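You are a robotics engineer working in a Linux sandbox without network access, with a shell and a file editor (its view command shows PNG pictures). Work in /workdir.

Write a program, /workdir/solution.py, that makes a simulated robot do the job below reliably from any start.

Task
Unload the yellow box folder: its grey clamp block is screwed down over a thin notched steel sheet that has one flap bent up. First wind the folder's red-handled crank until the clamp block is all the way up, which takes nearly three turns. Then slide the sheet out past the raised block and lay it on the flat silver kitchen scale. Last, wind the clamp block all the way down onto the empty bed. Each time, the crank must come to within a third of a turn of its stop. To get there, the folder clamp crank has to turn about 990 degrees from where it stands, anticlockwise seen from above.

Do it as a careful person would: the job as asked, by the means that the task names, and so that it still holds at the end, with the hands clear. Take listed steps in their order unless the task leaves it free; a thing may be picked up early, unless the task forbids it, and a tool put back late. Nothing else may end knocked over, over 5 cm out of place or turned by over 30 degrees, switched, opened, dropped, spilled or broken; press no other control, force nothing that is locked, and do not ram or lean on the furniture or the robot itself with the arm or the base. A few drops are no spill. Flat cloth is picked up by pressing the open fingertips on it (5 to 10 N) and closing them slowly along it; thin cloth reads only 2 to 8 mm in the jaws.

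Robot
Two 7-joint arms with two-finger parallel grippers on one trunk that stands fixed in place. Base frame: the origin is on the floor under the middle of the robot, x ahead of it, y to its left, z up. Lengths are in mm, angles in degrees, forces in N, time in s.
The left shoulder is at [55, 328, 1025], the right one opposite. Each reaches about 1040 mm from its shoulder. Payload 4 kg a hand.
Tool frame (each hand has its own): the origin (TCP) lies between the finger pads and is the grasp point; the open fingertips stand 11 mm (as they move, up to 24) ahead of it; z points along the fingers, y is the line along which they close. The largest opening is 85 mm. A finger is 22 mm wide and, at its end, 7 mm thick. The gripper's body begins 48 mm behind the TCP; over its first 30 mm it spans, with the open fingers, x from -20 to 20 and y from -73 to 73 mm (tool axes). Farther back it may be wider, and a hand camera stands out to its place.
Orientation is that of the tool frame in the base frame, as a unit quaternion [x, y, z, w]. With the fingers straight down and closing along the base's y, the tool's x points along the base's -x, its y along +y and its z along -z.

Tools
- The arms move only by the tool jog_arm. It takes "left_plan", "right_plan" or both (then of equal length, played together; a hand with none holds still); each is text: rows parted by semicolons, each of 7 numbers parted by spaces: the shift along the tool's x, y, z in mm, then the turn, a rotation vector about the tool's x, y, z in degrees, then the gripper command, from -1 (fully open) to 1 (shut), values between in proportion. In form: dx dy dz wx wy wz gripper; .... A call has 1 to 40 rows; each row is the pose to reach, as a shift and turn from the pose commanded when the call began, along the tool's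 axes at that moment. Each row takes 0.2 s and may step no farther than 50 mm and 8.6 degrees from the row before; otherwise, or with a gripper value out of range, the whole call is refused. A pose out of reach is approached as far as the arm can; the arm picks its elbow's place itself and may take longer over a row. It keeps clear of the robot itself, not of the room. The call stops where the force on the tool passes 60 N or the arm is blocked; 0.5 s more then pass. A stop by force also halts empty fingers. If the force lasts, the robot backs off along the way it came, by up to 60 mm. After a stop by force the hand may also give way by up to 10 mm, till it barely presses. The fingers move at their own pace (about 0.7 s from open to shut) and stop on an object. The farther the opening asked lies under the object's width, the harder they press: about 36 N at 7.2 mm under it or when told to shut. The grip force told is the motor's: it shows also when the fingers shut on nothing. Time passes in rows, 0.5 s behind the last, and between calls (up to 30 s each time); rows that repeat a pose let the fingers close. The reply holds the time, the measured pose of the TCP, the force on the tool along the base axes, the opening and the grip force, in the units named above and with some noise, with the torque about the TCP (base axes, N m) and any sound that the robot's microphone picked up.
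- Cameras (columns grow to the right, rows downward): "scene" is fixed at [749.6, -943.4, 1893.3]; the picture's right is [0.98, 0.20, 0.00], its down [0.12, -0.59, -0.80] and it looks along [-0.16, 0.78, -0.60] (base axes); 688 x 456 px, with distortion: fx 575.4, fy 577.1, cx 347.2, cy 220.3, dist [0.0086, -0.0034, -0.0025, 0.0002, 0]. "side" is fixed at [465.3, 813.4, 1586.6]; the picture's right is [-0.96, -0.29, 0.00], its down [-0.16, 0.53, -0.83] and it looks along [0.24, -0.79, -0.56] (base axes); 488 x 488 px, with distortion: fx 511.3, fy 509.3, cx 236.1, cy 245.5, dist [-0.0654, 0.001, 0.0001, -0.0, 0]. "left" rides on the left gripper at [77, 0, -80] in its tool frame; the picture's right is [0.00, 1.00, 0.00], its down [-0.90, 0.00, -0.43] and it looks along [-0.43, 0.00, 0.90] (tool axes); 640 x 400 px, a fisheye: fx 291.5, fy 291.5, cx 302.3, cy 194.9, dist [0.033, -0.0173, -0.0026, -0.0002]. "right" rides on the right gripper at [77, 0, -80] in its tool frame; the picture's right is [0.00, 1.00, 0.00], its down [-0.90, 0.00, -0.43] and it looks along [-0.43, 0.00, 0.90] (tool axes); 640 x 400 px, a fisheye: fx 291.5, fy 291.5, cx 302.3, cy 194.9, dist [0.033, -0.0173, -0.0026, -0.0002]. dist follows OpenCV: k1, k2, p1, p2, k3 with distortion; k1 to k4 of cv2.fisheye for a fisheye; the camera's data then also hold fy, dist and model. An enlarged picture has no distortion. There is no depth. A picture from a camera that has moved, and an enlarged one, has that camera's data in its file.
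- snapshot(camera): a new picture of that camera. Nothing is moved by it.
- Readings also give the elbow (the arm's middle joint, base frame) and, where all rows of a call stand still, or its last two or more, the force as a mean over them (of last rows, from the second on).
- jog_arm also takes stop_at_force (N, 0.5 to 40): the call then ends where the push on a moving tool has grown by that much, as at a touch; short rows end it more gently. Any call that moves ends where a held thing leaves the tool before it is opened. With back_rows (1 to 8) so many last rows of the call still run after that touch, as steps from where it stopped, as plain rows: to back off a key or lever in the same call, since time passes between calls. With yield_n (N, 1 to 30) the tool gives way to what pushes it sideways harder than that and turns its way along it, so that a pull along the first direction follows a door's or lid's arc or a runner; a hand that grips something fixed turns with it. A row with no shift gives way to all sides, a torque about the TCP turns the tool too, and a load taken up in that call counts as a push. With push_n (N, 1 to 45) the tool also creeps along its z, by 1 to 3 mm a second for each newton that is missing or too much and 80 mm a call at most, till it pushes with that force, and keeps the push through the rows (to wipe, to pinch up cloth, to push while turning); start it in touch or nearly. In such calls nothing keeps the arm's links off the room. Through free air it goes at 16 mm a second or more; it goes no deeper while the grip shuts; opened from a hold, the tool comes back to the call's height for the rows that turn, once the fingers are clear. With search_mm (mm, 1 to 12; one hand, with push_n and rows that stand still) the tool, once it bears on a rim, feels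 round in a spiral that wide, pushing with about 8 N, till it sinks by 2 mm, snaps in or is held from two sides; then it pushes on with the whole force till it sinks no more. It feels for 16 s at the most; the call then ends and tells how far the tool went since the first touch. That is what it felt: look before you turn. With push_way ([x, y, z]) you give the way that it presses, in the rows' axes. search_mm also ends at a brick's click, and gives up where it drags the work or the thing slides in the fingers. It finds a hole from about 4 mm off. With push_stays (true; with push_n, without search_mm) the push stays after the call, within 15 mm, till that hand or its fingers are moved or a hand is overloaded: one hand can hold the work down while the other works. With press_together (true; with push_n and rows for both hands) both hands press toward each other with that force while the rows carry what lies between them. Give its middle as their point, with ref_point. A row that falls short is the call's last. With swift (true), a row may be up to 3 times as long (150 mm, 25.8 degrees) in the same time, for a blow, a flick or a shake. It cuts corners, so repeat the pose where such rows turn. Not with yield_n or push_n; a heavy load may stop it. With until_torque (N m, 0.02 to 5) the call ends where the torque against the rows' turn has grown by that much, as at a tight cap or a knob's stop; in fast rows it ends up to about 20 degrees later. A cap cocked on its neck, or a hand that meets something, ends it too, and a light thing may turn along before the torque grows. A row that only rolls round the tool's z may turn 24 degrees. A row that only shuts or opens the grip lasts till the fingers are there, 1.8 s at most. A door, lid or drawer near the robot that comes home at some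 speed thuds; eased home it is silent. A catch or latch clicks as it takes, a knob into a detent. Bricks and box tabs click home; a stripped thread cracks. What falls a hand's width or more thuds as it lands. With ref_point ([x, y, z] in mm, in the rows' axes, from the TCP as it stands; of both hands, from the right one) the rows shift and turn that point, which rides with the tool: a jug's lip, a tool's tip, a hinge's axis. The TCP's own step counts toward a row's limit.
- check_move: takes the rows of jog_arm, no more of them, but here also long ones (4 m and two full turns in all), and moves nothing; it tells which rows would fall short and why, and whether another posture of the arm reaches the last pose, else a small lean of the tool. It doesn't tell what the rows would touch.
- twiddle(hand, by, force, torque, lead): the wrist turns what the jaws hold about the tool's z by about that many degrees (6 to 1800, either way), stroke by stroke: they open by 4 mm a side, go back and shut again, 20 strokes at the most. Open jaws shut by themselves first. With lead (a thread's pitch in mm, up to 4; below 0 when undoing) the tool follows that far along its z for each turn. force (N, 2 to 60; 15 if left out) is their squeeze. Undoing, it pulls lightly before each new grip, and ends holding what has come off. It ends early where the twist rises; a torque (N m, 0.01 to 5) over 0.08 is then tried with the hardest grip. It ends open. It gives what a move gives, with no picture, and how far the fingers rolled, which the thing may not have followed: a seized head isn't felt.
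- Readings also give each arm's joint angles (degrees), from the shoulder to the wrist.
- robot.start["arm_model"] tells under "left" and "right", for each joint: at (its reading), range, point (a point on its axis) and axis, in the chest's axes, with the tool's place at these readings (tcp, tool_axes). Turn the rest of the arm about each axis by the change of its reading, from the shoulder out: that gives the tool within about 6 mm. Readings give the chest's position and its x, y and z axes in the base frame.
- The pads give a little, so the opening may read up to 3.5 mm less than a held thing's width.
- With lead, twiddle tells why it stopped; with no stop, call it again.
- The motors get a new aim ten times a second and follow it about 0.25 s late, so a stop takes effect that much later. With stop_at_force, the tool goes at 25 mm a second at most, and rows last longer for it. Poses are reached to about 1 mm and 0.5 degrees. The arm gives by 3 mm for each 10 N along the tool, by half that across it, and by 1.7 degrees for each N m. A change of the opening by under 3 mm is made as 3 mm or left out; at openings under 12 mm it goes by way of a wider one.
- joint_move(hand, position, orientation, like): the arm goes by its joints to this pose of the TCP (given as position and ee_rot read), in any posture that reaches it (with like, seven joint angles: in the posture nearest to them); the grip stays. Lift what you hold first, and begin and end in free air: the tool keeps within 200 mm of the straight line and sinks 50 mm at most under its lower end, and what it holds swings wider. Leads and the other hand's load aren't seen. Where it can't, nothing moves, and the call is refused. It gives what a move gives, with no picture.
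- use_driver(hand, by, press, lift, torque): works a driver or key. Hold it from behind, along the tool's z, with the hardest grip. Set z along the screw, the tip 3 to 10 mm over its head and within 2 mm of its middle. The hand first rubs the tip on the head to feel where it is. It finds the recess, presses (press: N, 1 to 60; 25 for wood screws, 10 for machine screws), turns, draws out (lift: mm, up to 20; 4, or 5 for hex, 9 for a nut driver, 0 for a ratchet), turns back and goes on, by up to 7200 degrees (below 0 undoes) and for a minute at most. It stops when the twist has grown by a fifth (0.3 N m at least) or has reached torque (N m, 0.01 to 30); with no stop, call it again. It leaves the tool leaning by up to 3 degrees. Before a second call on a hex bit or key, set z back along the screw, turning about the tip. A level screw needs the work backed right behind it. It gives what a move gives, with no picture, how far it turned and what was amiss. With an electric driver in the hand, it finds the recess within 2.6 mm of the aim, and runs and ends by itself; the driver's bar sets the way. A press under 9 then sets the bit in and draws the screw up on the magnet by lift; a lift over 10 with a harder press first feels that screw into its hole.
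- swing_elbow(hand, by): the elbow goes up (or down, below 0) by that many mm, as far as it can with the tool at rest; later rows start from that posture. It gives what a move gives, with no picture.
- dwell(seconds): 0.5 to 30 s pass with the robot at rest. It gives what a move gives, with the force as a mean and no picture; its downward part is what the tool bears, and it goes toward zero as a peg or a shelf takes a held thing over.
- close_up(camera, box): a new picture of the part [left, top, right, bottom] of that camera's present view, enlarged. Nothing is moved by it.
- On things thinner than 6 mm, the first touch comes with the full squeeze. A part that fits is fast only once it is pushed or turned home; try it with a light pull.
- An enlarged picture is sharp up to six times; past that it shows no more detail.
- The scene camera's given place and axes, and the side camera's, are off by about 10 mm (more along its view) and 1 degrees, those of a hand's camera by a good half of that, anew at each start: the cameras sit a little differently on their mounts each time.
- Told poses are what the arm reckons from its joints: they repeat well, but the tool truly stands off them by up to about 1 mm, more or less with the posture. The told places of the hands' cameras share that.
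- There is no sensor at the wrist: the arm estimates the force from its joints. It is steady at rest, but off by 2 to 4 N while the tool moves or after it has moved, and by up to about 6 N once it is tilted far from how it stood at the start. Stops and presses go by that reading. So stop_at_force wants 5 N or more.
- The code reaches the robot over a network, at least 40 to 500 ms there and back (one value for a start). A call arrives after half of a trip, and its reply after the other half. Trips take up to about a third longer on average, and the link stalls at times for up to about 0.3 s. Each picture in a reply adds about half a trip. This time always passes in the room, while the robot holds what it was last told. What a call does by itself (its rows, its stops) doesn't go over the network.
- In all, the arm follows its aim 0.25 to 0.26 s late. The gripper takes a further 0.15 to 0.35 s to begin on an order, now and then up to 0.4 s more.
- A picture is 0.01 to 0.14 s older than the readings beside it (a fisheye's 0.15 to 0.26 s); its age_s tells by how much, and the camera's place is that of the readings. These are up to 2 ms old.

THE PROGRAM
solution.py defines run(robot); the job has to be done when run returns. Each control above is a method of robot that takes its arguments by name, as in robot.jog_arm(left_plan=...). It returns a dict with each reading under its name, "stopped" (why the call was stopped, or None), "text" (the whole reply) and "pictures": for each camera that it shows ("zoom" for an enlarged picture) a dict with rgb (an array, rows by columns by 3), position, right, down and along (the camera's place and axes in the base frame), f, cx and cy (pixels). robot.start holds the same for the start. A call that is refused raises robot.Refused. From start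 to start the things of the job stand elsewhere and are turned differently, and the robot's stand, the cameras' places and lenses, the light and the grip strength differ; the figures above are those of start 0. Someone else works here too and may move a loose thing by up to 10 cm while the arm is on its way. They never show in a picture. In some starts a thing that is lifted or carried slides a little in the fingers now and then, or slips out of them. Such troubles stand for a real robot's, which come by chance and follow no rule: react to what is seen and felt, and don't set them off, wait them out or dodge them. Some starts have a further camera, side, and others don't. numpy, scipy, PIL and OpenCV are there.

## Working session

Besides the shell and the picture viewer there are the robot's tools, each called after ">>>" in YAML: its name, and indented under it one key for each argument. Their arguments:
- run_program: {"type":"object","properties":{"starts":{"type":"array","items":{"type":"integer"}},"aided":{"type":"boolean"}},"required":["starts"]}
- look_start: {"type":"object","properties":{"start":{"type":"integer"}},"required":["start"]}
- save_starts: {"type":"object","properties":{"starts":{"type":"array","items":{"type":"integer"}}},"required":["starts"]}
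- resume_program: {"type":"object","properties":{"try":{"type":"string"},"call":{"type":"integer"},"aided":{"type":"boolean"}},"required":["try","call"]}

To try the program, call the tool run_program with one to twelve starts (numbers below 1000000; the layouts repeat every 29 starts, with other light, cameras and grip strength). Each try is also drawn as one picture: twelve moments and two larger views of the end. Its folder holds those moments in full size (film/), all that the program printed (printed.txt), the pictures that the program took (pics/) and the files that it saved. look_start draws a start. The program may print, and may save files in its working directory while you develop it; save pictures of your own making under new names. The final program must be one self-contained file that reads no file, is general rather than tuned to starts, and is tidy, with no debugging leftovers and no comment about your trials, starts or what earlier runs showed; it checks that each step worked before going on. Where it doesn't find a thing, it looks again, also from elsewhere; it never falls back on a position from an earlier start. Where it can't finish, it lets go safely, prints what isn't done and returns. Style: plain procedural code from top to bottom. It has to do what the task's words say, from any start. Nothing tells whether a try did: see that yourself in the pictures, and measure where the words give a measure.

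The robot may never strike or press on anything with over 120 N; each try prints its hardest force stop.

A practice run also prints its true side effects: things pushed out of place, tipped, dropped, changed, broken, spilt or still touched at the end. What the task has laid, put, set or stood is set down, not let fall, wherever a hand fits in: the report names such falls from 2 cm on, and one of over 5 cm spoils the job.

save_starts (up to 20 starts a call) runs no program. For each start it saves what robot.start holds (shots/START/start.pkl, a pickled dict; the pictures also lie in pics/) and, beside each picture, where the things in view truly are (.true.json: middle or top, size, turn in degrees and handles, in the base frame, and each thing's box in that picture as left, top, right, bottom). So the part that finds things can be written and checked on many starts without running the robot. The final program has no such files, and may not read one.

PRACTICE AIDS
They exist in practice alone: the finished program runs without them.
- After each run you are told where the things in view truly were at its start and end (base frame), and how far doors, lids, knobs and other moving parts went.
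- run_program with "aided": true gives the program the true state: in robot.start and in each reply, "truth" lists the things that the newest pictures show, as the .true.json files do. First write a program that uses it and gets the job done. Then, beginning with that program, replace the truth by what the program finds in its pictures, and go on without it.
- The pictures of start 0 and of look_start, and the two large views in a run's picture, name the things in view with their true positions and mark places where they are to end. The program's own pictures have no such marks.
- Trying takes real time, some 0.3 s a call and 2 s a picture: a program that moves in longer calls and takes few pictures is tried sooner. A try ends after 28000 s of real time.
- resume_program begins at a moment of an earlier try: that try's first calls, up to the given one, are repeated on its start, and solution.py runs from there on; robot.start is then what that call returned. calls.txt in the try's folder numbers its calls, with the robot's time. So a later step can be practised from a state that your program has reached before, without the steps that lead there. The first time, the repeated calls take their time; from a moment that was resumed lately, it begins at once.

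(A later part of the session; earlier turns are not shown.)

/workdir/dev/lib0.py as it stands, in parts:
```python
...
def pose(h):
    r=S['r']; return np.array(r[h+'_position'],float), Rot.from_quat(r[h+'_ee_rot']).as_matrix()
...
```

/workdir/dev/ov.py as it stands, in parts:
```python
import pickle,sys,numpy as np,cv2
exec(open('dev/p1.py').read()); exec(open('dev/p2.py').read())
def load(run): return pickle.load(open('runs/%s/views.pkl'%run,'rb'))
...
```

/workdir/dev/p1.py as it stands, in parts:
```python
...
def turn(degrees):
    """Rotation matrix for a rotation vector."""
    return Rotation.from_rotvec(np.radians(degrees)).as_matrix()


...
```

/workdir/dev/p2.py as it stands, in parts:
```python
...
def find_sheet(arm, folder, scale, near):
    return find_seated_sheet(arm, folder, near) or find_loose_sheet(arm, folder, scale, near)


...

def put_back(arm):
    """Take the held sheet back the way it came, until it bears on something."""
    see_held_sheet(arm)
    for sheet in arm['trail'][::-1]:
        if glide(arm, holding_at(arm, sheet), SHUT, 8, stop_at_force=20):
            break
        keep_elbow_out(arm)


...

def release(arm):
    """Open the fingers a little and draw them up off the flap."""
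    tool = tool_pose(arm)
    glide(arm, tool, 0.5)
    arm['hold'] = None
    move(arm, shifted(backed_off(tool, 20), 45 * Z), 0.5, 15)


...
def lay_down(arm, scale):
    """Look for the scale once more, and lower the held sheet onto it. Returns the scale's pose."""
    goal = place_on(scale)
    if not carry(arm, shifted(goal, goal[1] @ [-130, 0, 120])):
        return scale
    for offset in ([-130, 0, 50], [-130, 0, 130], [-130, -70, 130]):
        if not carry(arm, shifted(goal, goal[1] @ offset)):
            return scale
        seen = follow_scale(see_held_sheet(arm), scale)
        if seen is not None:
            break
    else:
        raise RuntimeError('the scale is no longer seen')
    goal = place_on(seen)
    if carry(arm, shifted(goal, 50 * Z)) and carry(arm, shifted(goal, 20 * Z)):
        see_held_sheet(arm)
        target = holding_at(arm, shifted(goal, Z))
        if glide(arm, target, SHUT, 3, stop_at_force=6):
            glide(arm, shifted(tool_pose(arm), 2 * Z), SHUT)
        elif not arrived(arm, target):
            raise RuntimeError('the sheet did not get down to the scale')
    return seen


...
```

```bash
cd /workdir && python - <<'EOF'
p=open('dev/p2.py').read()
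def rep(a,b):
    global p
    assert p.count(a)==1,a
    p=p.replace(a,b)
rep('''    """Look for the scale once more, and lower the held sheet onto it. Returns the scale's pose."""
''','''    """Look for the scale once more, and lower the held sheet onto it.

    Returns the scale's pose, or None if it is no longer seen; the sheet has then been put back.
    """
''')
rep('''        raise RuntimeError('the scale is no longer seen')
''','''        put_back(arm)
        return None
''')
rep('''        release(arm)
        sheet = find_sheet(''','''        release(arm)
        scale = scale or find_scale(arm, folder)
        sheet = find_sheet(''')
open('dev/p2.py','w').write(p)
EOF
cat > dev/moved.py <<'EOF'

# ======== a scale that is not where it was first seen (practice only)
_fs=find_scale; _M=[]
def find_scale(arm,folder):
    s=_fs(arm,folder); k=int(round((folder[0][1]-130)/50))
    if _M: return s
    _M.append(1)
    off=[(0,95,0,0,0,20),(-70,-65,0,0,0,-25),(70,-70,0,0,0,15),(95,0,0,0,0,0),(0,-98,0,0,0,-30)][k]
    print('belief off by',off)
    return s[0]+off[:3],turn(off[3:])@s[1]
EOF
cat dev/p1.py dev/p2.py dev/hook.py dev/moved.py > solution.py
```

```text
(no output)
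```

>>> run_program:
  starts: [4,11,25]
  aided: true

```text
start 4: the program ran to its end; ended at 210 s after 92 calls; force stops 0; side effects: none; picture: runs/024_start4/film.png
truly, at the start (base frame, mm): folder clamp crank middle [719.0, 230.0, 1141.0], turned to 90.0 degrees (shut 0.0, open 1080.0); notched steel blank middle [630.0, 230.0, 961.0], turned 90.0 degrees; kitchen scale middle [660.0, -230.0, 869.0], turned 0.0 degrees; long flap middle [552.0, 230.0, 961.0], turned to 0.0 degrees (shut 0.0, open 90.0); folder apron lever middle [540.0, 230.0, 942.0], turned to -0.0 degrees (shut 0.0, open 93.0); end flap middle [630.0, 320.0, 984.0], turned to 90.0 degrees (shut 0.0, open 90.0); folder clamp finger middle [678.0, 230.0, 989.0], slid to 2.0 (shut 0.0, open 24.0); end flap middle [630.0, 117.0, 961.0], turned to 1.0 degrees (shut 0.0, open 90.0); long flap middle [709.0, 230.0, 962.0], turned to 3.2 degrees (shut 0.0, open 90.0); kitchen scale tare button middle [715.0, -316.0, 879.0], slid to -0.0 (shut 0.0, open 2.0)
truly, at the end (base frame, mm): folder clamp crank middle [682.0, 193.0, 1139.0], turned to 0.0 degrees (shut 0.0, open 1080.0); notched steel blank middle [638.0, -218.0, 878.0], turned 56.0 degrees; kitchen scale middle [660.0, -230.0, 869.0], turned 0.0 degrees; end flap middle [574.0, -311.0, 879.0], turned to 1.0 degrees (shut 0.0, open 90.0); long flap middle [573.0, -173.0, 878.0], turned to -0.0 degrees (shut 0.0, open 90.0); folder apron lever middle [540.0, 230.0, 942.0], turned to -0.0 degrees (shut 0.0, open 93.0); folder clamp finger middle [678.0, 230.0, 987.0], slid to -0.0 (shut 0.0, open 24.0); long flap middle [702.0, -262.0, 880.0], turned to 3.2 degrees (shut 0.0, open 90.0); kitchen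 scale tare button middle [715.0, -316.0, 879.0], slid to -0.0 (shut 0.0, open 2.0); end flap middle [689.0, -143.0, 902.0], turned to 89.7 degrees (shut 0.0, open 90.0)
truly, parts that move: folder clamp crank turns from 0 (shut) to 1080 (open) degrees: 90 at the start, -0 to 1080 on the way, 0 at the end; long flap turns from 0 (shut) to 90 (open) degrees: 0 at the start, 0 to 0 on the way, -0 at the end; folder apron lever turns from 0 (shut) to 93 (open) degrees: -0 at the start, -0 to -0 on the way, -0 at the end; end flap turns from 0 (shut) to 90 (open) degrees: 90 at the start, 90 to 90 on the way, 90 at the end; folder clamp finger slides from 0 (shut) to 24 (open) mm: 2 at the start, -0 to 24 on the way, -0 at the end; end flap turns from 0 (shut) to 90 (open) degrees: 1 at the start, 1 to 1 on the way, 1 at the end; long flap turns from 0 (shut) to 90 (open) degrees: 3.2 at the start, 3.2 to 3.2 on the way, 3.2 at the end; kitchen scale tare button slides from 0 (shut) to 2 (open) mm: -0 at the start, -0 to -0 on the way, -0 at the end
belief off by (70, -70, 0, 0, 0, 15)
Done: the sheet lies on the scale and the clamp block is down on the empty bed.

start 11: the program ran to its end; ended at 284 s after 123 calls; force stops 0; side effects: none; picture: runs/024_start11/film.png
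truly, at the start (base frame, mm): folder clamp crank middle [719.0, 280.0, 1141.0], turned to 90.0 degrees (shut 0.0, open 1080.0); notched steel blank middle [630.0, 280.0, 961.0], turned 90.0 degrees; kitchen scale middle [660.0, -180.0, 869.0], turned 0.0 degrees; long flap middle [552.0, 280.0, 961.0], turned to 0.0 degrees (shut 0.0, open 90.0); folder apron lever middle [540.0, 280.0, 942.0], turned to -0.0 degrees (shut 0.0, open 93.0); end flap middle [630.0, 370.0, 984.0], turned to 90.0 degrees (shut 0.0, open 90.0); folder clamp finger middle [678.0, 280.0, 989.0], slid to 2.0 (shut 0.0, open 24.0); end flap middle [630.0, 167.0, 961.0], turned to 1.0 degrees (shut 0.0, open 90.0); long flap middle [709.0, 280.0, 962.0], turned to 3.2 degrees (shut 0.0, open 90.0); kitchen scale tare button middle [715.0, -266.0, 879.0], slid to -0.0 (shut 0.0, open 2.0)
truly, at the end (base frame, mm): folder clamp crank middle [682.0, 243.0, 1139.0], turned to 0.0 degrees (shut 0.0, open 1080.0); notched steel blank middle [639.0, -167.0, 879.0], turned 56.0 degrees; kitchen scale middle [660.0, -180.0, 869.0], turned 0.0 degrees; end flap middle [575.0, -261.0, 879.0], turned to 1.0 degrees (shut 0.0, open 90.0); long flap middle [574.0, -123.0, 879.0], turned to -0.0 degrees (shut 0.0, open 90.0); folder apron lever middle [540.0, 280.0, 942.0], turned to -0.0 degrees (shut 0.0, open 93.0); folder clamp finger middle [678.0, 280.0, 987.0], slid to -0.0 (shut 0.0, open 24.0); kitchen scale tare button middle [715.0, -266.0, 879.0], slid to -0.0 (shut 0.0, open 2.0); long flap middle [704.0, -211.0, 880.0], turned to 3.2 degrees (shut 0.0, open 90.0)
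truly, parts that move: folder clamp crank turns from 0 (shut) to 1080 (open) degrees: 90 at the start, -0 to 1080 on the way, 0 at the end; long flap turns from 0 (shut) to 90 (open) degrees: 0 at the start, 0 to 0 on the way, -0 at the end; folder apron lever turns from 0 (shut) to 93 (open) degrees: -0 at the start, -0 to -0 on the way, -0 at the end; end flap turns from 0 (shut) to 90 (open) degrees: 90 at the start, 89.5 to 90 on the way, 89.5 at the end; folder clamp finger slides from 0 (shut) to 24 (open) mm: 2 at the start, -0 to 24 on the way, -0 at the end; end flap turns from 0 (shut) to 90 (open) degrees: 1 at the start, 1 to 1 on the way, 1 at the end; long flap turns from 0 (shut) to 90 (open) degrees: 3.2 at the start, 3.2 to 3.2 on the way, 3.2 at the end; kitchen scale tare button slides from 0 (shut) to 2 (open) mm: -0 at the start, -0 to -0 on the way, -0 at the end
belief off by (95, 0, 0, 0, 0, 0)
Done: the sheet lies on the scale and the clamp block is down on the empty bed.

start 25: the program ran to its end; ended at 185 s after 88 calls; force stops 0; side effects: none; picture: runs/024_start25/film.png
truly, at the start (base frame, mm): folder clamp crank middle [769.0, 330.0, 1141.0], turned to 90.0 degrees (shut 0.0, open 1080.0); notched steel blank middle [680.0, 330.0, 961.0], turned 90.0 degrees; kitchen scale middle [710.0, -130.0, 869.0], turned 0.0 degrees; long flap middle [602.0, 330.0, 961.0], turned to 0.0 degrees (shut 0.0, open 90.0); folder apron lever middle [590.0, 330.0, 942.0], turned to -0.0 degrees (shut 0.0, open 93.0); end flap middle [680.0, 420.0, 984.0], turned to 90.0 degrees (shut 0.0, open 90.0); end flap middle [680.0, 217.0, 961.0], turned to 1.0 degrees (shut 0.0, open 90.0); folder clamp finger middle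 [728.0, 330.0, 989.0], slid to 2.0 (shut 0.0, open 24.0); long flap middle [759.0, 330.0, 962.0], turned to 3.2 degrees (shut 0.0, open 90.0)
truly, at the end (base frame, mm): folder clamp crank middle [732.0, 293.0, 1139.0], turned to -0.0 degrees (shut 0.0, open 1080.0); notched steel blank middle [692.0, -122.0, 879.0], turned 55.0 degrees; kitchen scale middle [710.0, -130.0, 869.0], turned 0.0 degrees; end flap middle [626.0, -215.0, 879.0], turned to 1.0 degrees (shut 0.0, open 90.0); folder apron lever middle [590.0, 330.0, 942.0], turned to -0.0 degrees (shut 0.0, open 93.0); folder clamp finger middle [728.0, 330.0, 987.0], slid to -0.0 (shut 0.0, open 24.0); long flap middle [628.0, -77.0, 878.0], turned to -0.0 degrees (shut 0.0, open 90.0)
truly, parts that move: folder clamp crank turns from 0 (shut) to 1080 (open) degrees: 90 at the start, -0 to 1080 on the way, -0 at the end; long flap turns from 0 (shut) to 90 (open) degrees: 0 at the start, 0 to 0 on the way, -0 at the end; folder apron lever turns from 0 (shut) to 93 (open) degrees: -0 at the start, -0 to -0 on the way, -0 at the end; end flap turns from 0 (shut) to 90 (open) degrees: 90 at the start, 90 to 90 on the way, 90 at the end; end flap turns from 0 (shut) to 90 (open) degrees: 1 at the start, 1 to 1 on the way, 1 at the end; folder clamp finger slides from 0 (shut) to 24 (open) mm: 2 at the start, -0 to 24 on the way, -0 at the end; long flap turns from 0 (shut) to 90 (open) degrees: 3.2 at the start, 3.2 to 3.2 on the way, 3.2 at the end; long flap turns from 0 (shut) to 90 (open) degrees: 0 at the start, 0 to 0 on the way, -0 at the end
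belief off by (0, -98, 0, 0, 0, -30)
Done: the sheet lies on the scale and the clamp block is down on the empty bed.
```

```bash
cd /workdir && cat dev/p1.py dev/p2.py > solution.py && python3 -m py_compile solution.py && awk 'length>120' solution.py | wc -l && wc -l solution.py && cat solution.py | sed -n 1,420p
```

```text
0
802 solution.py
"""Unload the box folder: wind the clamp up, lay the sheet on the scale, wind the clamp down.

The left arm does the job and finds everything with its own camera, by fitting the outlines
of the folder, the sheet and the scale to the edges in its pictures. Units: mm, degrees, N.
"""
import itertools

import cv2
import numpy as np
from scipy.spatial.transform import Rotation

X, Y, Z = np.eye(3)

# The folder's frame lies on the bed under the crank's axis, x to the back, z up.
BED_OVER_BENCH = 100
CRANK_RADIUS = 73
CRANK_RISE = 8 / 360
HANDLE_HEIGHT = 229
UPPER_STOP, LOWER_STOP = 990, -90
# Where the sheet's middle is when seated, when clear of the block (x) and when clear of the folder (y).
SHEET_SEAT = np.array([-52.0, 0, 0])
SHEET_OUT, SHEET_ASIDE = -182, 310

# The sheet's frame lies under the middle of its base, with the bent flap at +y.
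SHEET_CORNERS = np.array([(-56.5, 91, 1.8), (-104, 91, 2), (-104, -91, 2), (-56.5, -91, 1.8), (-56.5, -139.4, 1.8),
                          (56.5, -139.4, 1.8), (56.5, -91, 1.8), (104, -91, 4.6), (104, 91, 4.6), (56.5, 91, 1.8)])
FLAP_CORNERS = np.array([(56.5, 90, 0), (56.5, 89, 48.5), (-56.5, 89, 48.5), (-56.5, 90, 0)])
PINCH_POINT = np.array([-26.0, 90, 31])

# The scale's frame lies in the middle of its top.
SCALE_HEIGHT = 18
SCALE_BUTTON = np.array([55.0, -86, 2])

# How far a first guess may be off: shifts along x, y, z, then turns about them.
FOLDER_SLACK = np.array([50, 50, 50, 0, 0, 10])
MOUNT_SLACK = np.array([4, 4, 9, 0.5, 0.5, 0.5])
LEVEL_SLACK = np.array([15, 15, 1, 0, 0, 5])
HELD_SLACK = np.array([10, 1, 10, 1.5, 8, 0.7])
LOOSE_SLACK = np.array([20, 20, 20, 10, 10, 8])

# The left arm. Its working posture is taken up at READY: the upper arm leans forward and the elbow
# stands out to the left, which keeps the joints far from their ends and from singular places.
SHOULDER = np.array([55.0, 328, 1025])
WRIST_TO_TCP = 309
READY = np.array([640.0, 130, 1360])
POSTURE = [-25, 33, -65, 105, 90, 45, -80]
ELBOW_HEIGHT = 1335

# Gripper commands.
OPEN, ROUND_HANDLE, ROUND_FLAP, SHUT = -1, -0.3, 0.3, 1


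# ---------------------------------------------------------------- geometry
# A pose is a pair: position and rotation matrix.

def unit(v):
    return v / np.maximum(np.linalg.norm(v, axis=-1, keepdims=True), 1e-9)


def turn(degrees):
    """Rotation matrix for a rotation vector."""
    return Rotation.from_rotvec(np.radians(degrees)).as_matrix()


def turn_of(rotation):
    """Rotation vector of a rotation matrix."""
    return np.degrees(Rotation.from_matrix(rotation).as_rotvec())


def heading(v):
    return np.degrees(np.arctan2(v[1], v[0]))


def yaw_of(pose):
    return heading(pose[1][:, 0])


def wrap(degrees):
    return (degrees + 180) % 360 - 180


def place(pose, points):
    return np.asarray(points, float) @ pose[1].T + pose[0]


def chain(a, b):
    return place(a, b[0]), a[1] @ b[1]


def inverse(pose):
    return -pose[1].T @ pose[0], pose[1].T


def nudge(pose, change):
    """The pose shifted by change[:3] and turned by change[3:], in its own axes."""
    return chain(pose, (change[:3], turn(change[3:])))


def shifted(pose, by):
    return pose[0] + by, pose[1]


# ---------------------------------------------------------------- outlines
# An outline is an array of samples along edges. Each holds a point, the edge's direction,
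# the outward normals of the two faces that meet there, and the edge's radius.

def edge(a, b, face1, face2, radius=0.0):
    a, b = np.array(a, float), np.array(b, float)
    count = max(1, int(np.linalg.norm(b - a) / 8))
    return np.array([[a + (b - a) * (k + 0.5) / count, unit(b - a), face1, face2, [radius] * 3]
                     for k in range(count)])


def block(low, high, radius, axes=(0, 1, 2)):
    """The rounded edges of a box that run along the given axes."""
    ends = {-1: np.array(low, float) + radius, 1: np.array(high, float) - radius}
    edges = []
    for axis, side1, side2 in itertools.product(axes, ends, ends):
        i, j = (axis + 1) % 3, (axis + 2) % 3
        a, b = ends[-1].copy(), ends[1].copy()
        a[i] = b[i] = ends[side1][i]
        a[j] = b[j] = ends[side2][j]
        edges.append(edge(a, b, side1 * np.eye(3)[i], side2 * np.eye(3)[j], radius))
    return np.concatenate(edges)


def rim(corners, normal=Z):
    """The edges of a thin plate, along corners that run anticlockwise about its normal."""
    corners = np.array(corners, float)
    outs = unit(np.cross(np.diff(corners, axis=0), normal))
    return np.concatenate([edge(a, b, out, out) for a, b, out in zip(corners, corners[1:], outs)])


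GANTRY = np.concatenate(
    [block([-19.5, -190, 116.5], [19.5, 190, 141], 2)]
    + [block([-19.5, y - 11.3, 25], [19.5, y + 11.3, 110], 2, axes=[2]) for y in (179, -179)]
    + [edge([-90, y, -7], [-230, y, -32], side, side, 6.8) for y in (157.7, -157.7) for side in (Y, -Y)])
GANTRY_CORE = np.array([(0, y, 129) for y in range(-180, 181, 10)]
                       + [(0, y, z) for y in (179, -179) for z in range(0, 120, 8)])
SHEET_BASE = rim(SHEET_CORNERS)
SHEET = np.concatenate([SHEET_BASE, rim(FLAP_CORNERS, -Y)])
SHEET_FRONT = SHEET[SHEET[:, 0, 0] < -45]
SCALE = rim([place(([67.5 * sx, 92.5 * sy, -1.5], turn(Z * (90 * quarter + a))), 18 * X)
             for quarter, (sx, sy) in enumerate([(1, 1), (-1, 1), (-1, -1), (1, -1), (1, 1)])
             for a in (0, 30, 60, 90)][:-3])


# ---------------------------------------------------------------- pictures

def project(view, points):
    """Pixel places of base-frame points in a fisheye view."""
    seen = place(inverse(view['pose']), points)
    aside = np.linalg.norm(seen[..., :2], axis=-1, keepdims=True) + 1e-9
    angle = np.minimum(np.arctan2(aside, seen[..., 2:]), 1.4)
    bent = angle * np.polyval([*view['dist'][::-1], 1], angle ** 2)
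    return seen[..., :2] / aside * bent * view['focal'] + view['centre']


def ray(view, pixel):
    """Base-frame direction in which the view sees a pixel."""
    flat = cv2.fisheye.undistortPoints(np.array([[(pixel - view['centre']) / view['focal']]]), np.eye(3), view['dist'])
    return view['pose'][1] @ unit(np.append(flat, 1))


def sample(image, pixels):
    """Image values at pixel places given as an array (rows, columns, 2)."""
    return cv2.remap(image, pixels.astype(np.float32), None, cv2.INTER_LINEAR, borderValue=0)


def hide(view, points, margin=7):
    """Mark what lies behind the hull of these points as not to be seen."""
    hull = cv2.convexHull(project(view, points).astype(np.int32))
    cv2.fillConvexPoly(view['free'], hull, 0)
    cv2.polylines(view['free'], [hull], True, 0, 2 * margin)


def make_view(picture, tool, opening, mount):
    """A hand picture's camera model, its colour measures and the mask of what the fingers leave free."""
    axes = Rotation.from_matrix(np.column_stack([picture[name] for name in ('right', 'down', 'along')]))
    red, green, blue = cv2.split(cv2.GaussianBlur(np.asarray(picture['rgb'], np.float32), (0, 0), 0.8))
    total = red + green + blue + 20
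    view = {'pose': nudge((np.array(picture['position'], float), axes.as_matrix()), mount),
            'focal': np.array([picture['f'], picture.get('fy', picture['f'])]),
            'centre': np.array([picture['cx'], picture['cy']]),
            'dist': np.array(picture['dist'], float),
            'yellow': (np.minimum(red, green) - blue) / total,
            'red': (red - green + np.minimum(blue - green, 0)) / total,
            'grey': (blue - red) / total,
            'light': np.log(total),
            'free': np.zeros_like(total)}
    rows, columns = np.indices(total.shape)
    lens = np.hypot(columns - picture['cx'], rows - picture['cy']) < 1.07 * picture['f']
    view['free'][8:-8, 8:-8] = lens[8:-8, 8:-8]
    half = opening / 2
    finger = [(half - 1, 24 - half / 4), (half + 9, 24 - half / 4), (half - 1, -25), (half + 18, -25)]
    knuckle = [(half, -18), (half + 28, -18), (0, -55), (75, -55)]
    for side, part in itertools.product((1, -1), (finger, knuckle)):
        hide(view, place(tool, [(x, side * y, z) for y, z in part for x in (-12, 13)]))
    return view


def contrast(colour, drop):
    """How plainly an edge shows, above 1 if it does; drop(name) is a measure's fall across it."""
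    if colour == 'yellow':
        return drop('yellow') / 0.06
    return np.hypot(np.maximum(drop('grey'), 0) / 0.06, drop('light') / 0.25)


def silhouette(view, outline, pose):
    """The outline's visible samples: their points in its own frame, pixels and outward image normals."""
    point, along, face1, face2, radius = outline.transpose(1, 0, 2)
    out = unit(np.cross(along, point - place(inverse(pose), view['pose'][0])))
    out *= np.sign(np.sum(out * (face1 + face2), 1))[:, None]
    point = point + out * radius
    pixel = project(view, place(pose, point))
    normal = unit(project(view, place(pose, point + along)) - pixel)[:, ::-1] * [1, -1]
    normal *= np.sign(np.sum(normal * (project(view, place(pose, point + out)) - pixel), 1))[:, None]
    seen = np.minimum(np.sum(out * face1, 1), np.sum(out * face2, 1)) > 0.02
    seen &= sample(view['free'], pixel[None])[0] > 0.99
    return point[seen], pixel[seen], normal[seen]


def match_edges(view, colour, pixel, normal, reach):
    """For each sample: how far out along its normal the picture's edge lies, and whether there is one."""
    steps = np.arange(-reach - 2, reach + 2.1, 0.5)
    places = pixel[:, None] + normal[:, None] * steps[:, None]
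    along = normal[:, None, ::-1] * [1, -1]

    def drop(name):
        profile = np.mean([sample(view[name], places + along * k) for k in (-1.5, 0, 1.5)], 0)
        return profile[:, :-6] - profile[:, 6:]

    strength, steps = contrast(colour, drop), steps[3:-3]
    best = np.argmax(strength[:, 1:-1] * np.exp(-0.5 * (steps[1:-1] / reach) ** 2), 1) + 1
    before, peak, after = (strength[np.arange(len(best)), best + k] for k in (-1, 0, 1))
    between = np.clip(0.5 * (after - before) / np.maximum(2 * peak - before - after, 1e-6), -1, 1)
    return steps[best] + 0.5 * between, peak > 1


def fit(views, outline, colour, guess, slack, mount_slack=np.zeros(6), reaches=(12, 8, 5, 3, 2)):
    """Pull an outline onto the edges in the views.

    slack and mount_slack tell how far the guess and the camera's mount may be off. Returns the pose,
    the share of the visible samples that lie on an edge, and the correction of the mount.
    """
    spread, state, share = np.concatenate([slack, mount_slack]), np.zeros(12), 0.0

    def arranged(state):
        change = state * spread
        return nudge(guess, change[:6]), [dict(view, pose=nudge(view['pose'], change[6:])) for view in views]

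    def misses(state):
        pose, corrected = arranged(state)
        return np.concatenate([np.sum((project(corrected[k], place(pose, points)) - targets) * normals, 1)
                               for k, points, targets, normals in matches])

    for reach in reaches:
        pose, corrected = arranged(state)
        matches, visible = [], 0
        for k, view in enumerate(corrected):
            points, pixels, normals = silhouette(view, outline, pose)
            if len(points):
                offsets, found = match_edges(view, colour, pixels, normals, reach)
                matches.append((k, points[found], (pixels + normals * offsets[:, None])[found], normals[found]))
                visible += len(points)
        if visible < 15:
            return guess, 0.0, np.zeros(6)
        miss = misses(state)
        slope = np.column_stack([(misses(state + 0.01 * step) - miss) / 0.01 if free else 0 * miss
                                 for step, free in zip(np.eye(12), spread)])
        step = np.zeros(12)
        for _ in range(10):
            weighted = slope.T / (1 + ((miss + slope @ step) * 5 / reach) ** 2)
            step = -np.linalg.solve(weighted @ slope + 2 * np.eye(12), weighted @ miss + 2 * state)
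        state = state + step
        share = np.sum(abs(miss + slope @ step) < 1.2) / visible
    return arranged(state)[0], share, (state * spread)[6:]


def scan(view, outline, plane, reach, yaws, count=4):
    """The likeliest poses of a flat steel outline that lies in a frame's x-y plane, within reach of its origin."""
    cell = 3.0
    inner, border = int(reach / cell), int(np.linalg.norm(outline[:, 0], axis=1).max() / cell) + 1
    steps = np.arange(-inner - border, inner + border + 1) * cell
    pixels = project(view, place(plane, steps[:, None, None] * X + steps[None, :, None] * Y))
    hidden = cv2.erode(sample(view['free'], pixels), np.ones((3, 3))) < 0.99
    slopes = {name: np.dstack(np.gradient(cv2.GaussianBlur(sample(view[name], pixels), (0, 0), 0.8)))
              for name in ('grey', 'light')}
    evidence = []
    for angle in range(0, 360, 15):
        strength = contrast('steel', lambda name: -2.5 * slopes[name] @ turn(Z * angle)[:2, 0])
        across = contrast('steel', lambda name: -2.5 * slopes[name] @ turn(Z * angle)[:2, 1])
        shown = np.clip((strength - across) / 2, 0, 1).astype(np.float32)
        evidence.append(np.where(hidden, 0.25, cv2.dilate(shown, np.ones((2, 2)))))
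    size, found = 2 * inner + 1, []
    for yaw in yaws:
        cells = np.rint(outline[:, 0] @ turn(Z * yaw).T / cell).astype(int) + border
        sides = np.rint((heading(outline[:, 2].T) + yaw) / 15).astype(int) % 24
        score = sum(evidence[side][i:i + size, j:j + size] for (i, j, _), side in zip(cells, sides))
        i, j = np.unravel_index(np.argmax(score), score.shape)
        found.append((score[i, j], cell * np.array([i - inner, j - inner, 0]), yaw))
    poses = []
    for _, position, yaw in sorted(found, key=lambda entry: -entry[0]):
        if all(np.linalg.norm(position - other[0]) > 15 or abs(wrap(yaw - yaw_of(other))) > 10 for other in poses):
            poses.append((position, turn(Z * yaw)))
    return [chain(plane, pose) for pose in poses[:count]]


# ---------------------------------------------------------------- finding things

def red_rays(view):
    """Directions in which the view sees red patches."""
    red = (view['red'] * view['free'] > 0.13).astype(np.uint8)
    _, _, stats, middles = cv2.connectedComponentsWithStats(red)
    return [ray(view, middle) for middle, area in zip(middles[1:], stats[1:, cv2.CC_STAT_AREA]) if area > 50]


def red_spots(first, second):
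    """Places at which both views see something red."""
    for a, b in itertools.product(red_rays(first), red_rays(second)):
        apart = second['pose'][0] - first['pose'][0]
        s, t = np.linalg.lstsq(np.column_stack([a, -b]), apart, rcond=None)[0]
        if 120 < min(s, t) and max(s, t) < 1200 and np.linalg.norm(s * a - t * b - apart) < 25:
            yield first['pose'][0] + s * a


def handle_point(folder, angle):
    return place(folder, turn(Z * angle) @ X * CRANK_RADIUS + Z * (HANDLE_HEIGHT + CRANK_RISE * angle))


def spot_folder(views):
    """The folder's rough pose from two views: a yellow gantry under a red handle. None if there is none."""
    for spot in red_spots(*views):
        guesses = [(spot - handle_point((np.zeros(3), turn(Z * yaw)), angle), turn(Z * yaw))
                   for yaw in range(-60, 61, 5) for angle in range(0, 360, 10)]
        cores = np.array([place(guess, GANTRY_CORE) for guess in guesses])
        yellowness = sum(sample(cv2.blur(np.clip(view['yellow'], 0.1, 0.2), (7, 7)), project(view, cores)).mean(1)
                         for view in views)
        pose, share, _ = fit(views, GANTRY, 'yellow', guesses[np.argmax(yellowness)], FOLDER_SLACK, MOUNT_SLACK,
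                             reaches=(20, 14, 8, 5, 3, 2))
        if share > 0.5:
            return pose
    return None


def spot_handle(view, folder, near):
    """The crank's angle, within half a turn of near. None if the handle isn't seen on its circle."""
    eye = view['pose'][0]
    for way in red_rays(view):
        spot = place(inverse(folder), eye + way * (handle_point(folder, near)[2] - eye[2]) / way[2])
        if abs(np.hypot(spot[0], spot[1]) - CRANK_RADIUS) < 15:
            return near + wrap(heading(spot) - near)
    return None


def spot_scale(view, centre, reach, yaws):
    """The scale's pose within reach of centre, or None."""
    fits = [fit([view], SCALE, 'steel', guess, LEVEL_SLACK, reaches=(6, 4, 2))
            for guess in scan(view, SCALE, (centre, np.eye(3)), reach, yaws)]
    fits = [(pose, share) for pose, share, _ in fits if len(silhouette(view, SCALE, pose)[0]) > 0.3 * len(SCALE)]
    pose, share = max(fits, key=lambda entry: entry[1], default=(None, 0))
    return pose if share > 0.8 else None


def button_end(view, scale):
    """The scale's pose, turned about if need be so that its dark button lies at SCALE_BUTTON."""
    poses = [scale, chain(scale, (np.zeros(3), turn(Z * 180)))]
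    patch = SCALE_BUTTON + np.array([(x, y, 0) for x in range(-9, 10, 3) for y in range(-9, 10, 3)])
    return min(poses, key=lambda pose: sample(view['light'], project(view, place(pose, patch))[None]).mean())


def spot_sheet(views, centre):
    """The pose of the sheet that lies level or aslant within 100 mm under centre, or None."""
    guesses = []
    for depth, slant in itertools.product((0, 40, 80, 100), (0 * X, 25 * X, -25 * X, -18 * Y)):
        guesses += scan(views[-1], SHEET_BASE, (centre - depth * Z, turn(slant)), 180, range(0, 360, 3), count=2)
    sheet, share, _ = max((fit(views, SHEET, 'steel', guess, LOOSE_SLACK) for guess in guesses),
                          key=lambda entry: entry[1])
    return sheet if share > 0.65 else None


def hide_sheet(view, sheet):
    """Mark what lies behind the sheet as not to be seen."""
    for x, y in itertools.product(range(-104, 104, 26), range(-140, 91, 24)):
        if y > -100 or -60 < x < 50:
            hide(view, place(sheet, [(x + dx, min(y + dy, 91), 0) for dx in (0, 26) for dy in (0, 24)]))


# ---------------------------------------------------------------- moving
# The dict "arm" holds the robot, its latest reading and the correction of the camera's mount.
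# While the sheet is held, "hold" is its pose in the tool frame and "trail" lists the poses it has passed.

def aim(tilt, yaw, roll=0):
    """Tool orientation: fingers raised from straight down by tilt, pointing toward yaw, camera on top."""
    return turn(Z * yaw) @ turn(Y * -tilt) @ np.diag([1, -1, -1]) @ turn(Z * roll)


def tool_pose(arm):
    reading = arm['reading']
    return np.array(reading['left_position'], float), Rotation.from_quat(reading['left_ee_rot']).as_matrix()


def backed_off(pose, distance):
    return shifted(pose, -distance * pose[1][:, 2])


def play(arm, start, poses, grip, **options):
    """Run through poses from the commanded pose start. Returns why the call stopped, or None."""
    steps = [chain(inverse(start), pose) for pose in poses]
    rows = [(*shift, *turn_of(rotation), grip) for shift, rotation in steps]
    plan = ';'.join(' '.join(f'{value:.3f}' for value in row) for row in rows)
    arm['reading'] = arm['robot'].jog_arm(left_plan=plan, **options)
    return arm['reading']['stopped']


def glide(arm, target, grip, step=30, **options):
    """Go straight toward a pose and come to rest. Returns why the call stopped, or None."""
    start = tool_pose(arm)
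    shift, rotation = chain(inverse(start), target)
    change = np.concatenate([shift, turn_of(rotation)])
```

```bash
cd /workdir && sed -n 420,802p solution.py
```

```text
    change = np.concatenate([shift, turn_of(rotation)])
    count = int(min(39, 1 + max(np.linalg.norm(shift) / step, np.linalg.norm(change[3:]) * 4 / step)))
    return play(arm, start, [nudge(start, change * k / count) for k in range(1, count + 1)] + [target], grip, **options)


def arrived(arm, target):
    shift, rotation = chain(inverse(tool_pose(arm)), target)
    return np.linalg.norm(shift) < 6 and np.linalg.norm(turn_of(rotation)) < 3


def keep_elbow_out(arm):
    """Swing the elbow down again if it has crept up."""
    too_high = arm['reading']['left_elbow'][2] - ELBOW_HEIGHT
    if too_high > 30:
        arm['reading'] = arm['robot'].swing_elbow(hand='left', by=-too_high)


def move(arm, target, grip=OPEN, step=30):
    """Go straight to a pose through free air."""
    stopped = glide(arm, target, grip, step)
    if stopped or not arrived(arm, target):
        raise RuntimeError(f'the hand did not get to {np.round(target[0])} ({stopped or "out of reach"})')
    keep_elbow_out(arm)


def move_by_joints(arm, target):
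    """Go to a pose high in the air, with the joints as near to POSTURE as they can be."""
    arm['reading'] = arm['robot'].joint_move(hand='left', position=target[0].tolist(), like=POSTURE,
                                             orientation=Rotation.from_matrix(target[1]).as_quat().tolist())
    if not arrived(arm, target):
        raise RuntimeError(f'the hand did not get to {np.round(target[0])}')


def take_posture(arm):
    """Take up the working posture. The hand has to be high in the air."""
    move_by_joints(arm, (READY, aim(55, 0)))
    keep_elbow_out(arm)


def snap(arm):
    picture = arm['robot'].snapshot(camera='left')['pictures']['left']
    return make_view(picture, tool_pose(arm), arm['reading']['left_grip_width'], arm['mount'])


def look(arm, frame, position, tilt, yaw, roll=0):
    """Take a picture from a tool pose given in a frame, or from as near to it as the arm reaches."""
    stopped = glide(arm, chain(frame, (position, aim(tilt, yaw, roll))), OPEN)
    if stopped:
        raise RuntimeError(f'the hand met something ({stopped})')
    return snap(arm)


def rise_over(arm, folder):
    """Go high over the folder's front, clear of everything, and renew the posture if it has drifted."""
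    home = chain(folder, ([-200, 0, 380], aim(55, 0)))
    glide(arm, home, OPEN)
    joints = arm['reading']['left_joint angles']
    if tool_pose(arm)[0][2] > home[0][2] - 30 and (joints[1] < 15 or np.abs(joints).max() > 165):
        take_posture(arm)
    move(arm, home)


# ---------------------------------------------------------------- the folder and its crank

def find_folder(arm):
    """Find the folder, then measure its pose and the camera's mount from several sides."""
    base = (np.zeros(3), np.eye(3))
    move_by_joints(arm, (np.array([480.0, 330, 1320]), aim(68, -8)))
    views = [snap(arm)]
    for y, yaw in ((150, -8), (0, -20), (250, 15), (480, 15)):
        views = [views[-1], look(arm, base, [480, y, 1320], 68, yaw)]
        folder = spot_folder(views)
        if folder is None:
            continue
        take_posture(arm)
        move(arm, chain(folder, ([-200, 0, 380], aim(55, 0))))
        views += [look(arm, folder, [-220, -60, 232], 72, 5, -35),
                  look(arm, folder, [-200, 170, 222], 70, -30),
                  look(arm, folder, [-160, 40, 302], 42, -8, 35)]
        folder, share, mount = fit(views, GANTRY, 'yellow', folder, FOLDER_SLACK, MOUNT_SLACK)
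        if share > 0.55:
            arm['mount'] = mount
            return folder
    raise RuntimeError('the folder was not found')


def read_crank(arm, folder, near):
    """See where the crank stands, within half a turn of near."""
    rise_over(arm, folder)
    angle = spot_handle(snap(arm), folder, near)
    for y, yaw in ((90, -20), (-90, 10)):
        if angle is None:
            angle = spot_handle(look(arm, folder, [-200, y, 340], 62, yaw), folder, near)
    if angle is None:
        raise RuntimeError('the crank handle was not found')
    return angle


def crank_pose(folder, angle):
    """The tool pose that holds the handle. The tool keeps its heading, so the handle rolls on the pads."""
    yaw = heading(folder[0] - SHOULDER) / 2
    forward, handle = turn(Z * yaw) @ X, handle_point(folder, angle)
    rolled = 12 * (handle - folder[0]) @ forward / CRANK_RADIUS
    return handle + forward * (rolled - 4) + 2 * Z, aim(55, yaw)


def holds_handle(arm):
    return 16 < arm['reading']['left_grip_width'] < 30


def crank_stroke(arm, folder, angle, stop):
    """Take the handle and wind toward the stop. Returns the angle reached and whether the stop was felt."""
    way = np.sign(stop - (UPPER_STOP + LOWER_STOP) / 2)
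    move(arm, backed_off(crank_pose(folder, angle), 80), ROUND_HANDLE)
    stopped = glide(arm, crank_pose(folder, angle), ROUND_HANDLE, 15, stop_at_force=15)
    if not stopped:
        glide(arm, crank_pose(folder, angle), SHUT)
    last = False
    while not stopped and not last and holds_handle(arm):
        left = (stop - angle) * way
        last = left < 46
        sweep = way * (max(left, 0) + 20 if last else min(90, left - 45))
        angles = np.linspace(angle, angle + sweep, int(abs(sweep) / 9) + 2)
        poses = [crank_pose(folder, a) for a in angles]
        stopped = play(arm, poses[0], poses[1:], SHUT, **({'stop_at_force': 14} if last else {}))
        reached = angles[np.argmin([np.linalg.norm(pose[0] - tool_pose(arm)[0]) for pose in poses])]
        angle = angles[-1]
        if stopped or abs(angle - reached) > 20:
            angle = reached
            break
    felt = last and bool(stopped) and holds_handle(arm)
    glide(arm, tool_pose(arm), ROUND_HANDLE)
    glide(arm, backed_off(tool_pose(arm), 90), ROUND_HANDLE)
    return angle, felt


def wind(arm, folder, angle, stop):
    """Wind the crank until its stop is both felt and seen. Returns the angle at which it stands."""
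    angle = read_crank(arm, folder, angle)
    for _ in range(8):
        angle, felt = crank_stroke(arm, folder, angle, stop)
        angle = read_crank(arm, folder, angle)
        if felt and abs(angle - stop) < 20:
            return angle
    raise RuntimeError(f'the crank stands {abs(angle - stop):.0f} degrees from its stop')


# ---------------------------------------------------------------- the sheet and the scale

def find_scale(arm, folder):
    """Look for the scale on the bench, to either side of the folder."""
    top = folder[0][2] - BED_OVER_BENCH + SCALE_HEIGHT
    for y, yaw in ((-130, -45), (-250, -55), (-250, -20), (130, 40)):
        view = look(arm, folder, [-190, y, 260], 55, yaw)
        eye, way = view['pose'][0], ray(view, view['centre'] - [0, 60])
        scale = spot_scale(view, eye + way * (top - eye[2]) / way[2], 300, range(-90, 90, 3))
        if scale is not None:
            return button_end(view, scale)
    raise RuntimeError('the scale was not found')


def follow_scale(view, scale):
    """The scale's pose if the view shows it where it was or a little way off, else None."""
    return spot_scale(view, scale[0], 130, yaw_of(scale) + np.arange(-45, 46, 3))


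def find_seated_sheet(arm, folder, near):
    """The sheet's pose on the bed, from the part that sticks out in front of the block. None if it isn't there."""
    x, y, _ = place(inverse(folder), near[0])
    if x < -100 or abs(y) > 100:
        return None
    for position, yaw in (([-190, 20, 122], 0), ([-150, 170, 112], -25)):
        view = look(arm, folder, position, 50, yaw)
        sheet, share, _ = fit([view], SHEET_FRONT, 'steel', chain(folder, ([x, y, 0], np.eye(3))), LEVEL_SLACK)
        if share > 0.65:
            return sheet
    return None


def find_loose_sheet(arm, folder, scale, near):
    """The sheet's pose where it was laid or has fallen, about the pose near.

    The scale is masked out: its rim looks like the sheet's, and the sheet hardly shows against its top.
    """
    frame = np.append(near[0][:2], folder[0][2]), turn(Z * yaw_of(near))
    views = []
    for position, yaw in (([-170, 30, 120], 0), ([-150, 130, 180], -20), ([-190, 20, 200], 0)):
        views.append(look(arm, frame, position, 50, yaw))
        hide(views[-1], place(scale, SCALE[:, 0]))
        sheet = spot_sheet(views, frame[0]) if len(views) > 1 else None
        if sheet is not None:
            return sheet
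    raise RuntimeError('the sheet was not found')


def find_sheet(arm, folder, scale, near):
    return find_seated_sheet(arm, folder, near) or find_loose_sheet(arm, folder, scale, near)


def place_on(scale):
    """The sheet's pose on the scale: as near to the middle as leaves the scale's button free."""
    rotation = turn(Z * max(heading(scale[0] - SHOULDER), -35))
    outline = SHEET_CORNERS[:, :2].astype(np.float32)
    shifts = sorted(itertools.product(range(-40, 41, 2), range(-40, 41, 2), [0]), key=np.linalg.norm)
    for shift in shifts:
        sheet = scale[0] + shift, rotation
        button = place(inverse(sheet), place(scale, SCALE_BUTTON))
        if cv2.pointPolygonTest(outline, button[:2].tolist(), True) < -15:
            break
    return sheet


def lies_on(sheet, scale):
    """Whether the sheet lies flat about the middle of the scale."""
    shift, rotation = chain(inverse(scale), sheet)
    return np.hypot(shift[0], shift[1]) < 40 and abs(shift[2]) < 12 and rotation[2, 2] > np.cos(np.radians(5))


def grasp_for(sheet, goal):
    """The tool's pose on the flap, in the sheet's frame: tilted so that the arm reaches both the sheet and the goal."""
    def strain(tilt):
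        grasp = PINCH_POINT, aim(tilt, 0)
        near = np.linalg.norm(backed_off(chain(sheet, grasp), WRIST_TO_TCP + 70)[0] - SHOULDER)
        far = np.linalg.norm(backed_off(chain(goal, grasp), WRIST_TO_TCP)[0] - SHOULDER)
        return max(0, 280 - near) + max(0, far - 690) + abs(tilt - 47) / 10

    return PINCH_POINT, aim(min(range(25, 63), key=strain), 0)


def fingers_apart(arm):
    """Whether there is something as thick as the sheet between the shut fingers."""
    return arm['reading']['left_grip_width'] > 0.3


def pinch(arm, folder, sheet, grasp):
    """Come down to the sheet and take it by its bent flap. Returns whether the fingers hold it."""
    target = chain(sheet, grasp)
    before = backed_off(target, 70)
    move(arm, shifted(before, max(0, folder[0][2] + 70 - before[0][2]) * Z), ROUND_FLAP)
    if any(glide(arm, pose, ROUND_FLAP, 10, stop_at_force=10) for pose in (before, target)):
        return False
    glide(arm, target, SHUT)
    if fingers_apart(arm):
        arm['hold'], arm['trail'] = inverse(grasp), [shifted(sheet, 2 * Z)]
    return fingers_apart(arm)


def see_held_sheet(arm):
    """Measure how the sheet sits in the fingers now. Returns the view, with the sheet masked out."""
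    view, tool = snap(arm), tool_pose(arm)
    sheet, share, _ = fit([view], SHEET_BASE, 'steel', chain(tool, arm['hold']), HELD_SLACK,
                          reaches=(25, 15, 8, 5, 3, 2))
    if share > 0.5:
        arm['hold'] = chain(inverse(tool), sheet)
    hide_sheet(view, chain(tool, arm['hold']))
    return view


def holding_at(arm, sheet):
    """The tool pose that puts the held sheet at a pose."""
    return chain(sheet, inverse(arm['hold']))


def put_back(arm):
    """Take the held sheet back the way it came, until it bears on something."""
    see_held_sheet(arm)
    for sheet in arm['trail'][::-1]:
        if glide(arm, holding_at(arm, sheet), SHUT, 8, stop_at_force=20):
            break
        keep_elbow_out(arm)


def carry(arm, sheet, step=15, **options):
    """Bring the held sheet to a pose. Returns False if it slipped out, or was held up and has been put back."""
    target = holding_at(arm, sheet)
    stopped = glide(arm, target, SHUT, step, **options) or ''
    if 'left the tool' in stopped or not fingers_apart(arm):
        return False
    if stopped or not arrived(arm, target):
        put_back(arm)
        return False
    arm['trail'].append(sheet)
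    keep_elbow_out(arm)
    return True


def release(arm):
    """Open the fingers a little and draw them up off the flap."""
    tool = tool_pose(arm)
    glide(arm, tool, 0.5)
    arm['hold'] = None
    move(arm, shifted(backed_off(tool, 20), 45 * Z), 0.5, 15)


def bring_out(arm, folder, sheet, scale):
    """Slide the held sheet out to the front and carry it past the folder. Returns whether it got there."""
    x, y, _ = place(inverse(folder), sheet[0])
    side = np.sign(place(inverse(folder), scale[0])[1])
    if y * side > SHEET_ASIDE:
        return carry(arm, shifted(sheet, 80 * Z), 8, stop_at_force=20)
    slide = [(x, y + 2, 3), (SHEET_OUT, y + 2, 3)] if x > SHEET_OUT + 20 else []
    for position in slide + [(SHEET_OUT, y, 50)]:
        if not carry(arm, chain(folder, (position, np.eye(3))), 8, stop_at_force=20):
            return False
    see_held_sheet(arm)
    return carry(arm, chain(folder, ([SHEET_OUT, SHEET_ASIDE * side, 50], np.eye(3))))


def lay_down(arm, scale):
    """Look for the scale once more, and lower the held sheet onto it.

    Returns the scale's pose, or None if it is no longer seen; the sheet has then been put back.
    """
    goal = place_on(scale)
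    if not carry(arm, shifted(goal, goal[1] @ [-130, 0, 120])):
        return scale
    for offset in ([-130, 0, 50], [-130, 0, 130], [-130, -70, 130]):
        if not carry(arm, shifted(goal, goal[1] @ offset)):
            return scale
        seen = follow_scale(see_held_sheet(arm), scale)
        if seen is not None:
            break
    else:
        put_back(arm)
        return None
    goal = place_on(seen)
    if carry(arm, shifted(goal, 50 * Z)) and carry(arm, shifted(goal, 20 * Z)):
        see_held_sheet(arm)
        target = holding_at(arm, shifted(goal, Z))
        if glide(arm, target, SHUT, 3, stop_at_force=6):
            glide(arm, shifted(tool_pose(arm), 2 * Z), SHUT)
        elif not arrived(arm, target):
            raise RuntimeError('the sheet did not get down to the scale')
    return seen


def unload(arm, folder):
    """Take the sheet from the bed to the scale, and take it up again if it doesn't end there."""
    scale = find_scale(arm, folder)
    sheet = find_sheet(arm, folder, scale, chain(folder, (SHEET_SEAT, np.eye(3))))
    for _ in range(4):
        if pinch(arm, folder, sheet, grasp_for(sheet, place_on(scale))):
            if bring_out(arm, folder, sheet, scale):
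                scale = lay_down(arm, scale)
            sheet = chain(tool_pose(arm), arm['hold'])
        release(arm)
        scale = scale or find_scale(arm, folder)
        sheet = find_sheet(arm, folder, scale, sheet)
        view = snap(arm)
        hide_sheet(view, sheet)
        scale = follow_scale(view, scale) or scale
        if lies_on(sheet, scale):
            return
    raise RuntimeError('the sheet does not lie on the scale')


def let_go(arm):
    """Put the sheet back if it is held, then open the fingers and draw them back."""
    if arm['hold'] is not None:
        put_back(arm)
    tool = tool_pose(arm)
    glide(arm, tool, ROUND_HANDLE)
    glide(arm, backed_off(tool, 90), ROUND_HANDLE, 15, stop_at_force=20)


def run(robot):
    arm = {'robot': robot, 'reading': robot.start, 'mount': np.zeros(6), 'hold': None, 'trail': []}
    to_do = ['wind the clamp block up', 'lay the sheet on the scale', 'wind the clamp block down']
    try:
        folder = find_folder(arm)
        angle = wind(arm, folder, 0, UPPER_STOP)
        to_do.pop(0)
        unload(arm, folder)
        to_do.pop(0)
        wind(arm, folder, angle, LOWER_STOP)
        print('Done: the sheet lies on the scale and the clamp block is down on the empty bed.')
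        return
    except (RuntimeError, robot.Refused) as trouble:
        print(f'Stopped, as {trouble}. Not done: {", ".join(to_do)}.')
    try:
        let_go(arm)
    except (RuntimeError, robot.Refused) as trouble:
        print(f'Could not let go safely, as {trouble}.')
```

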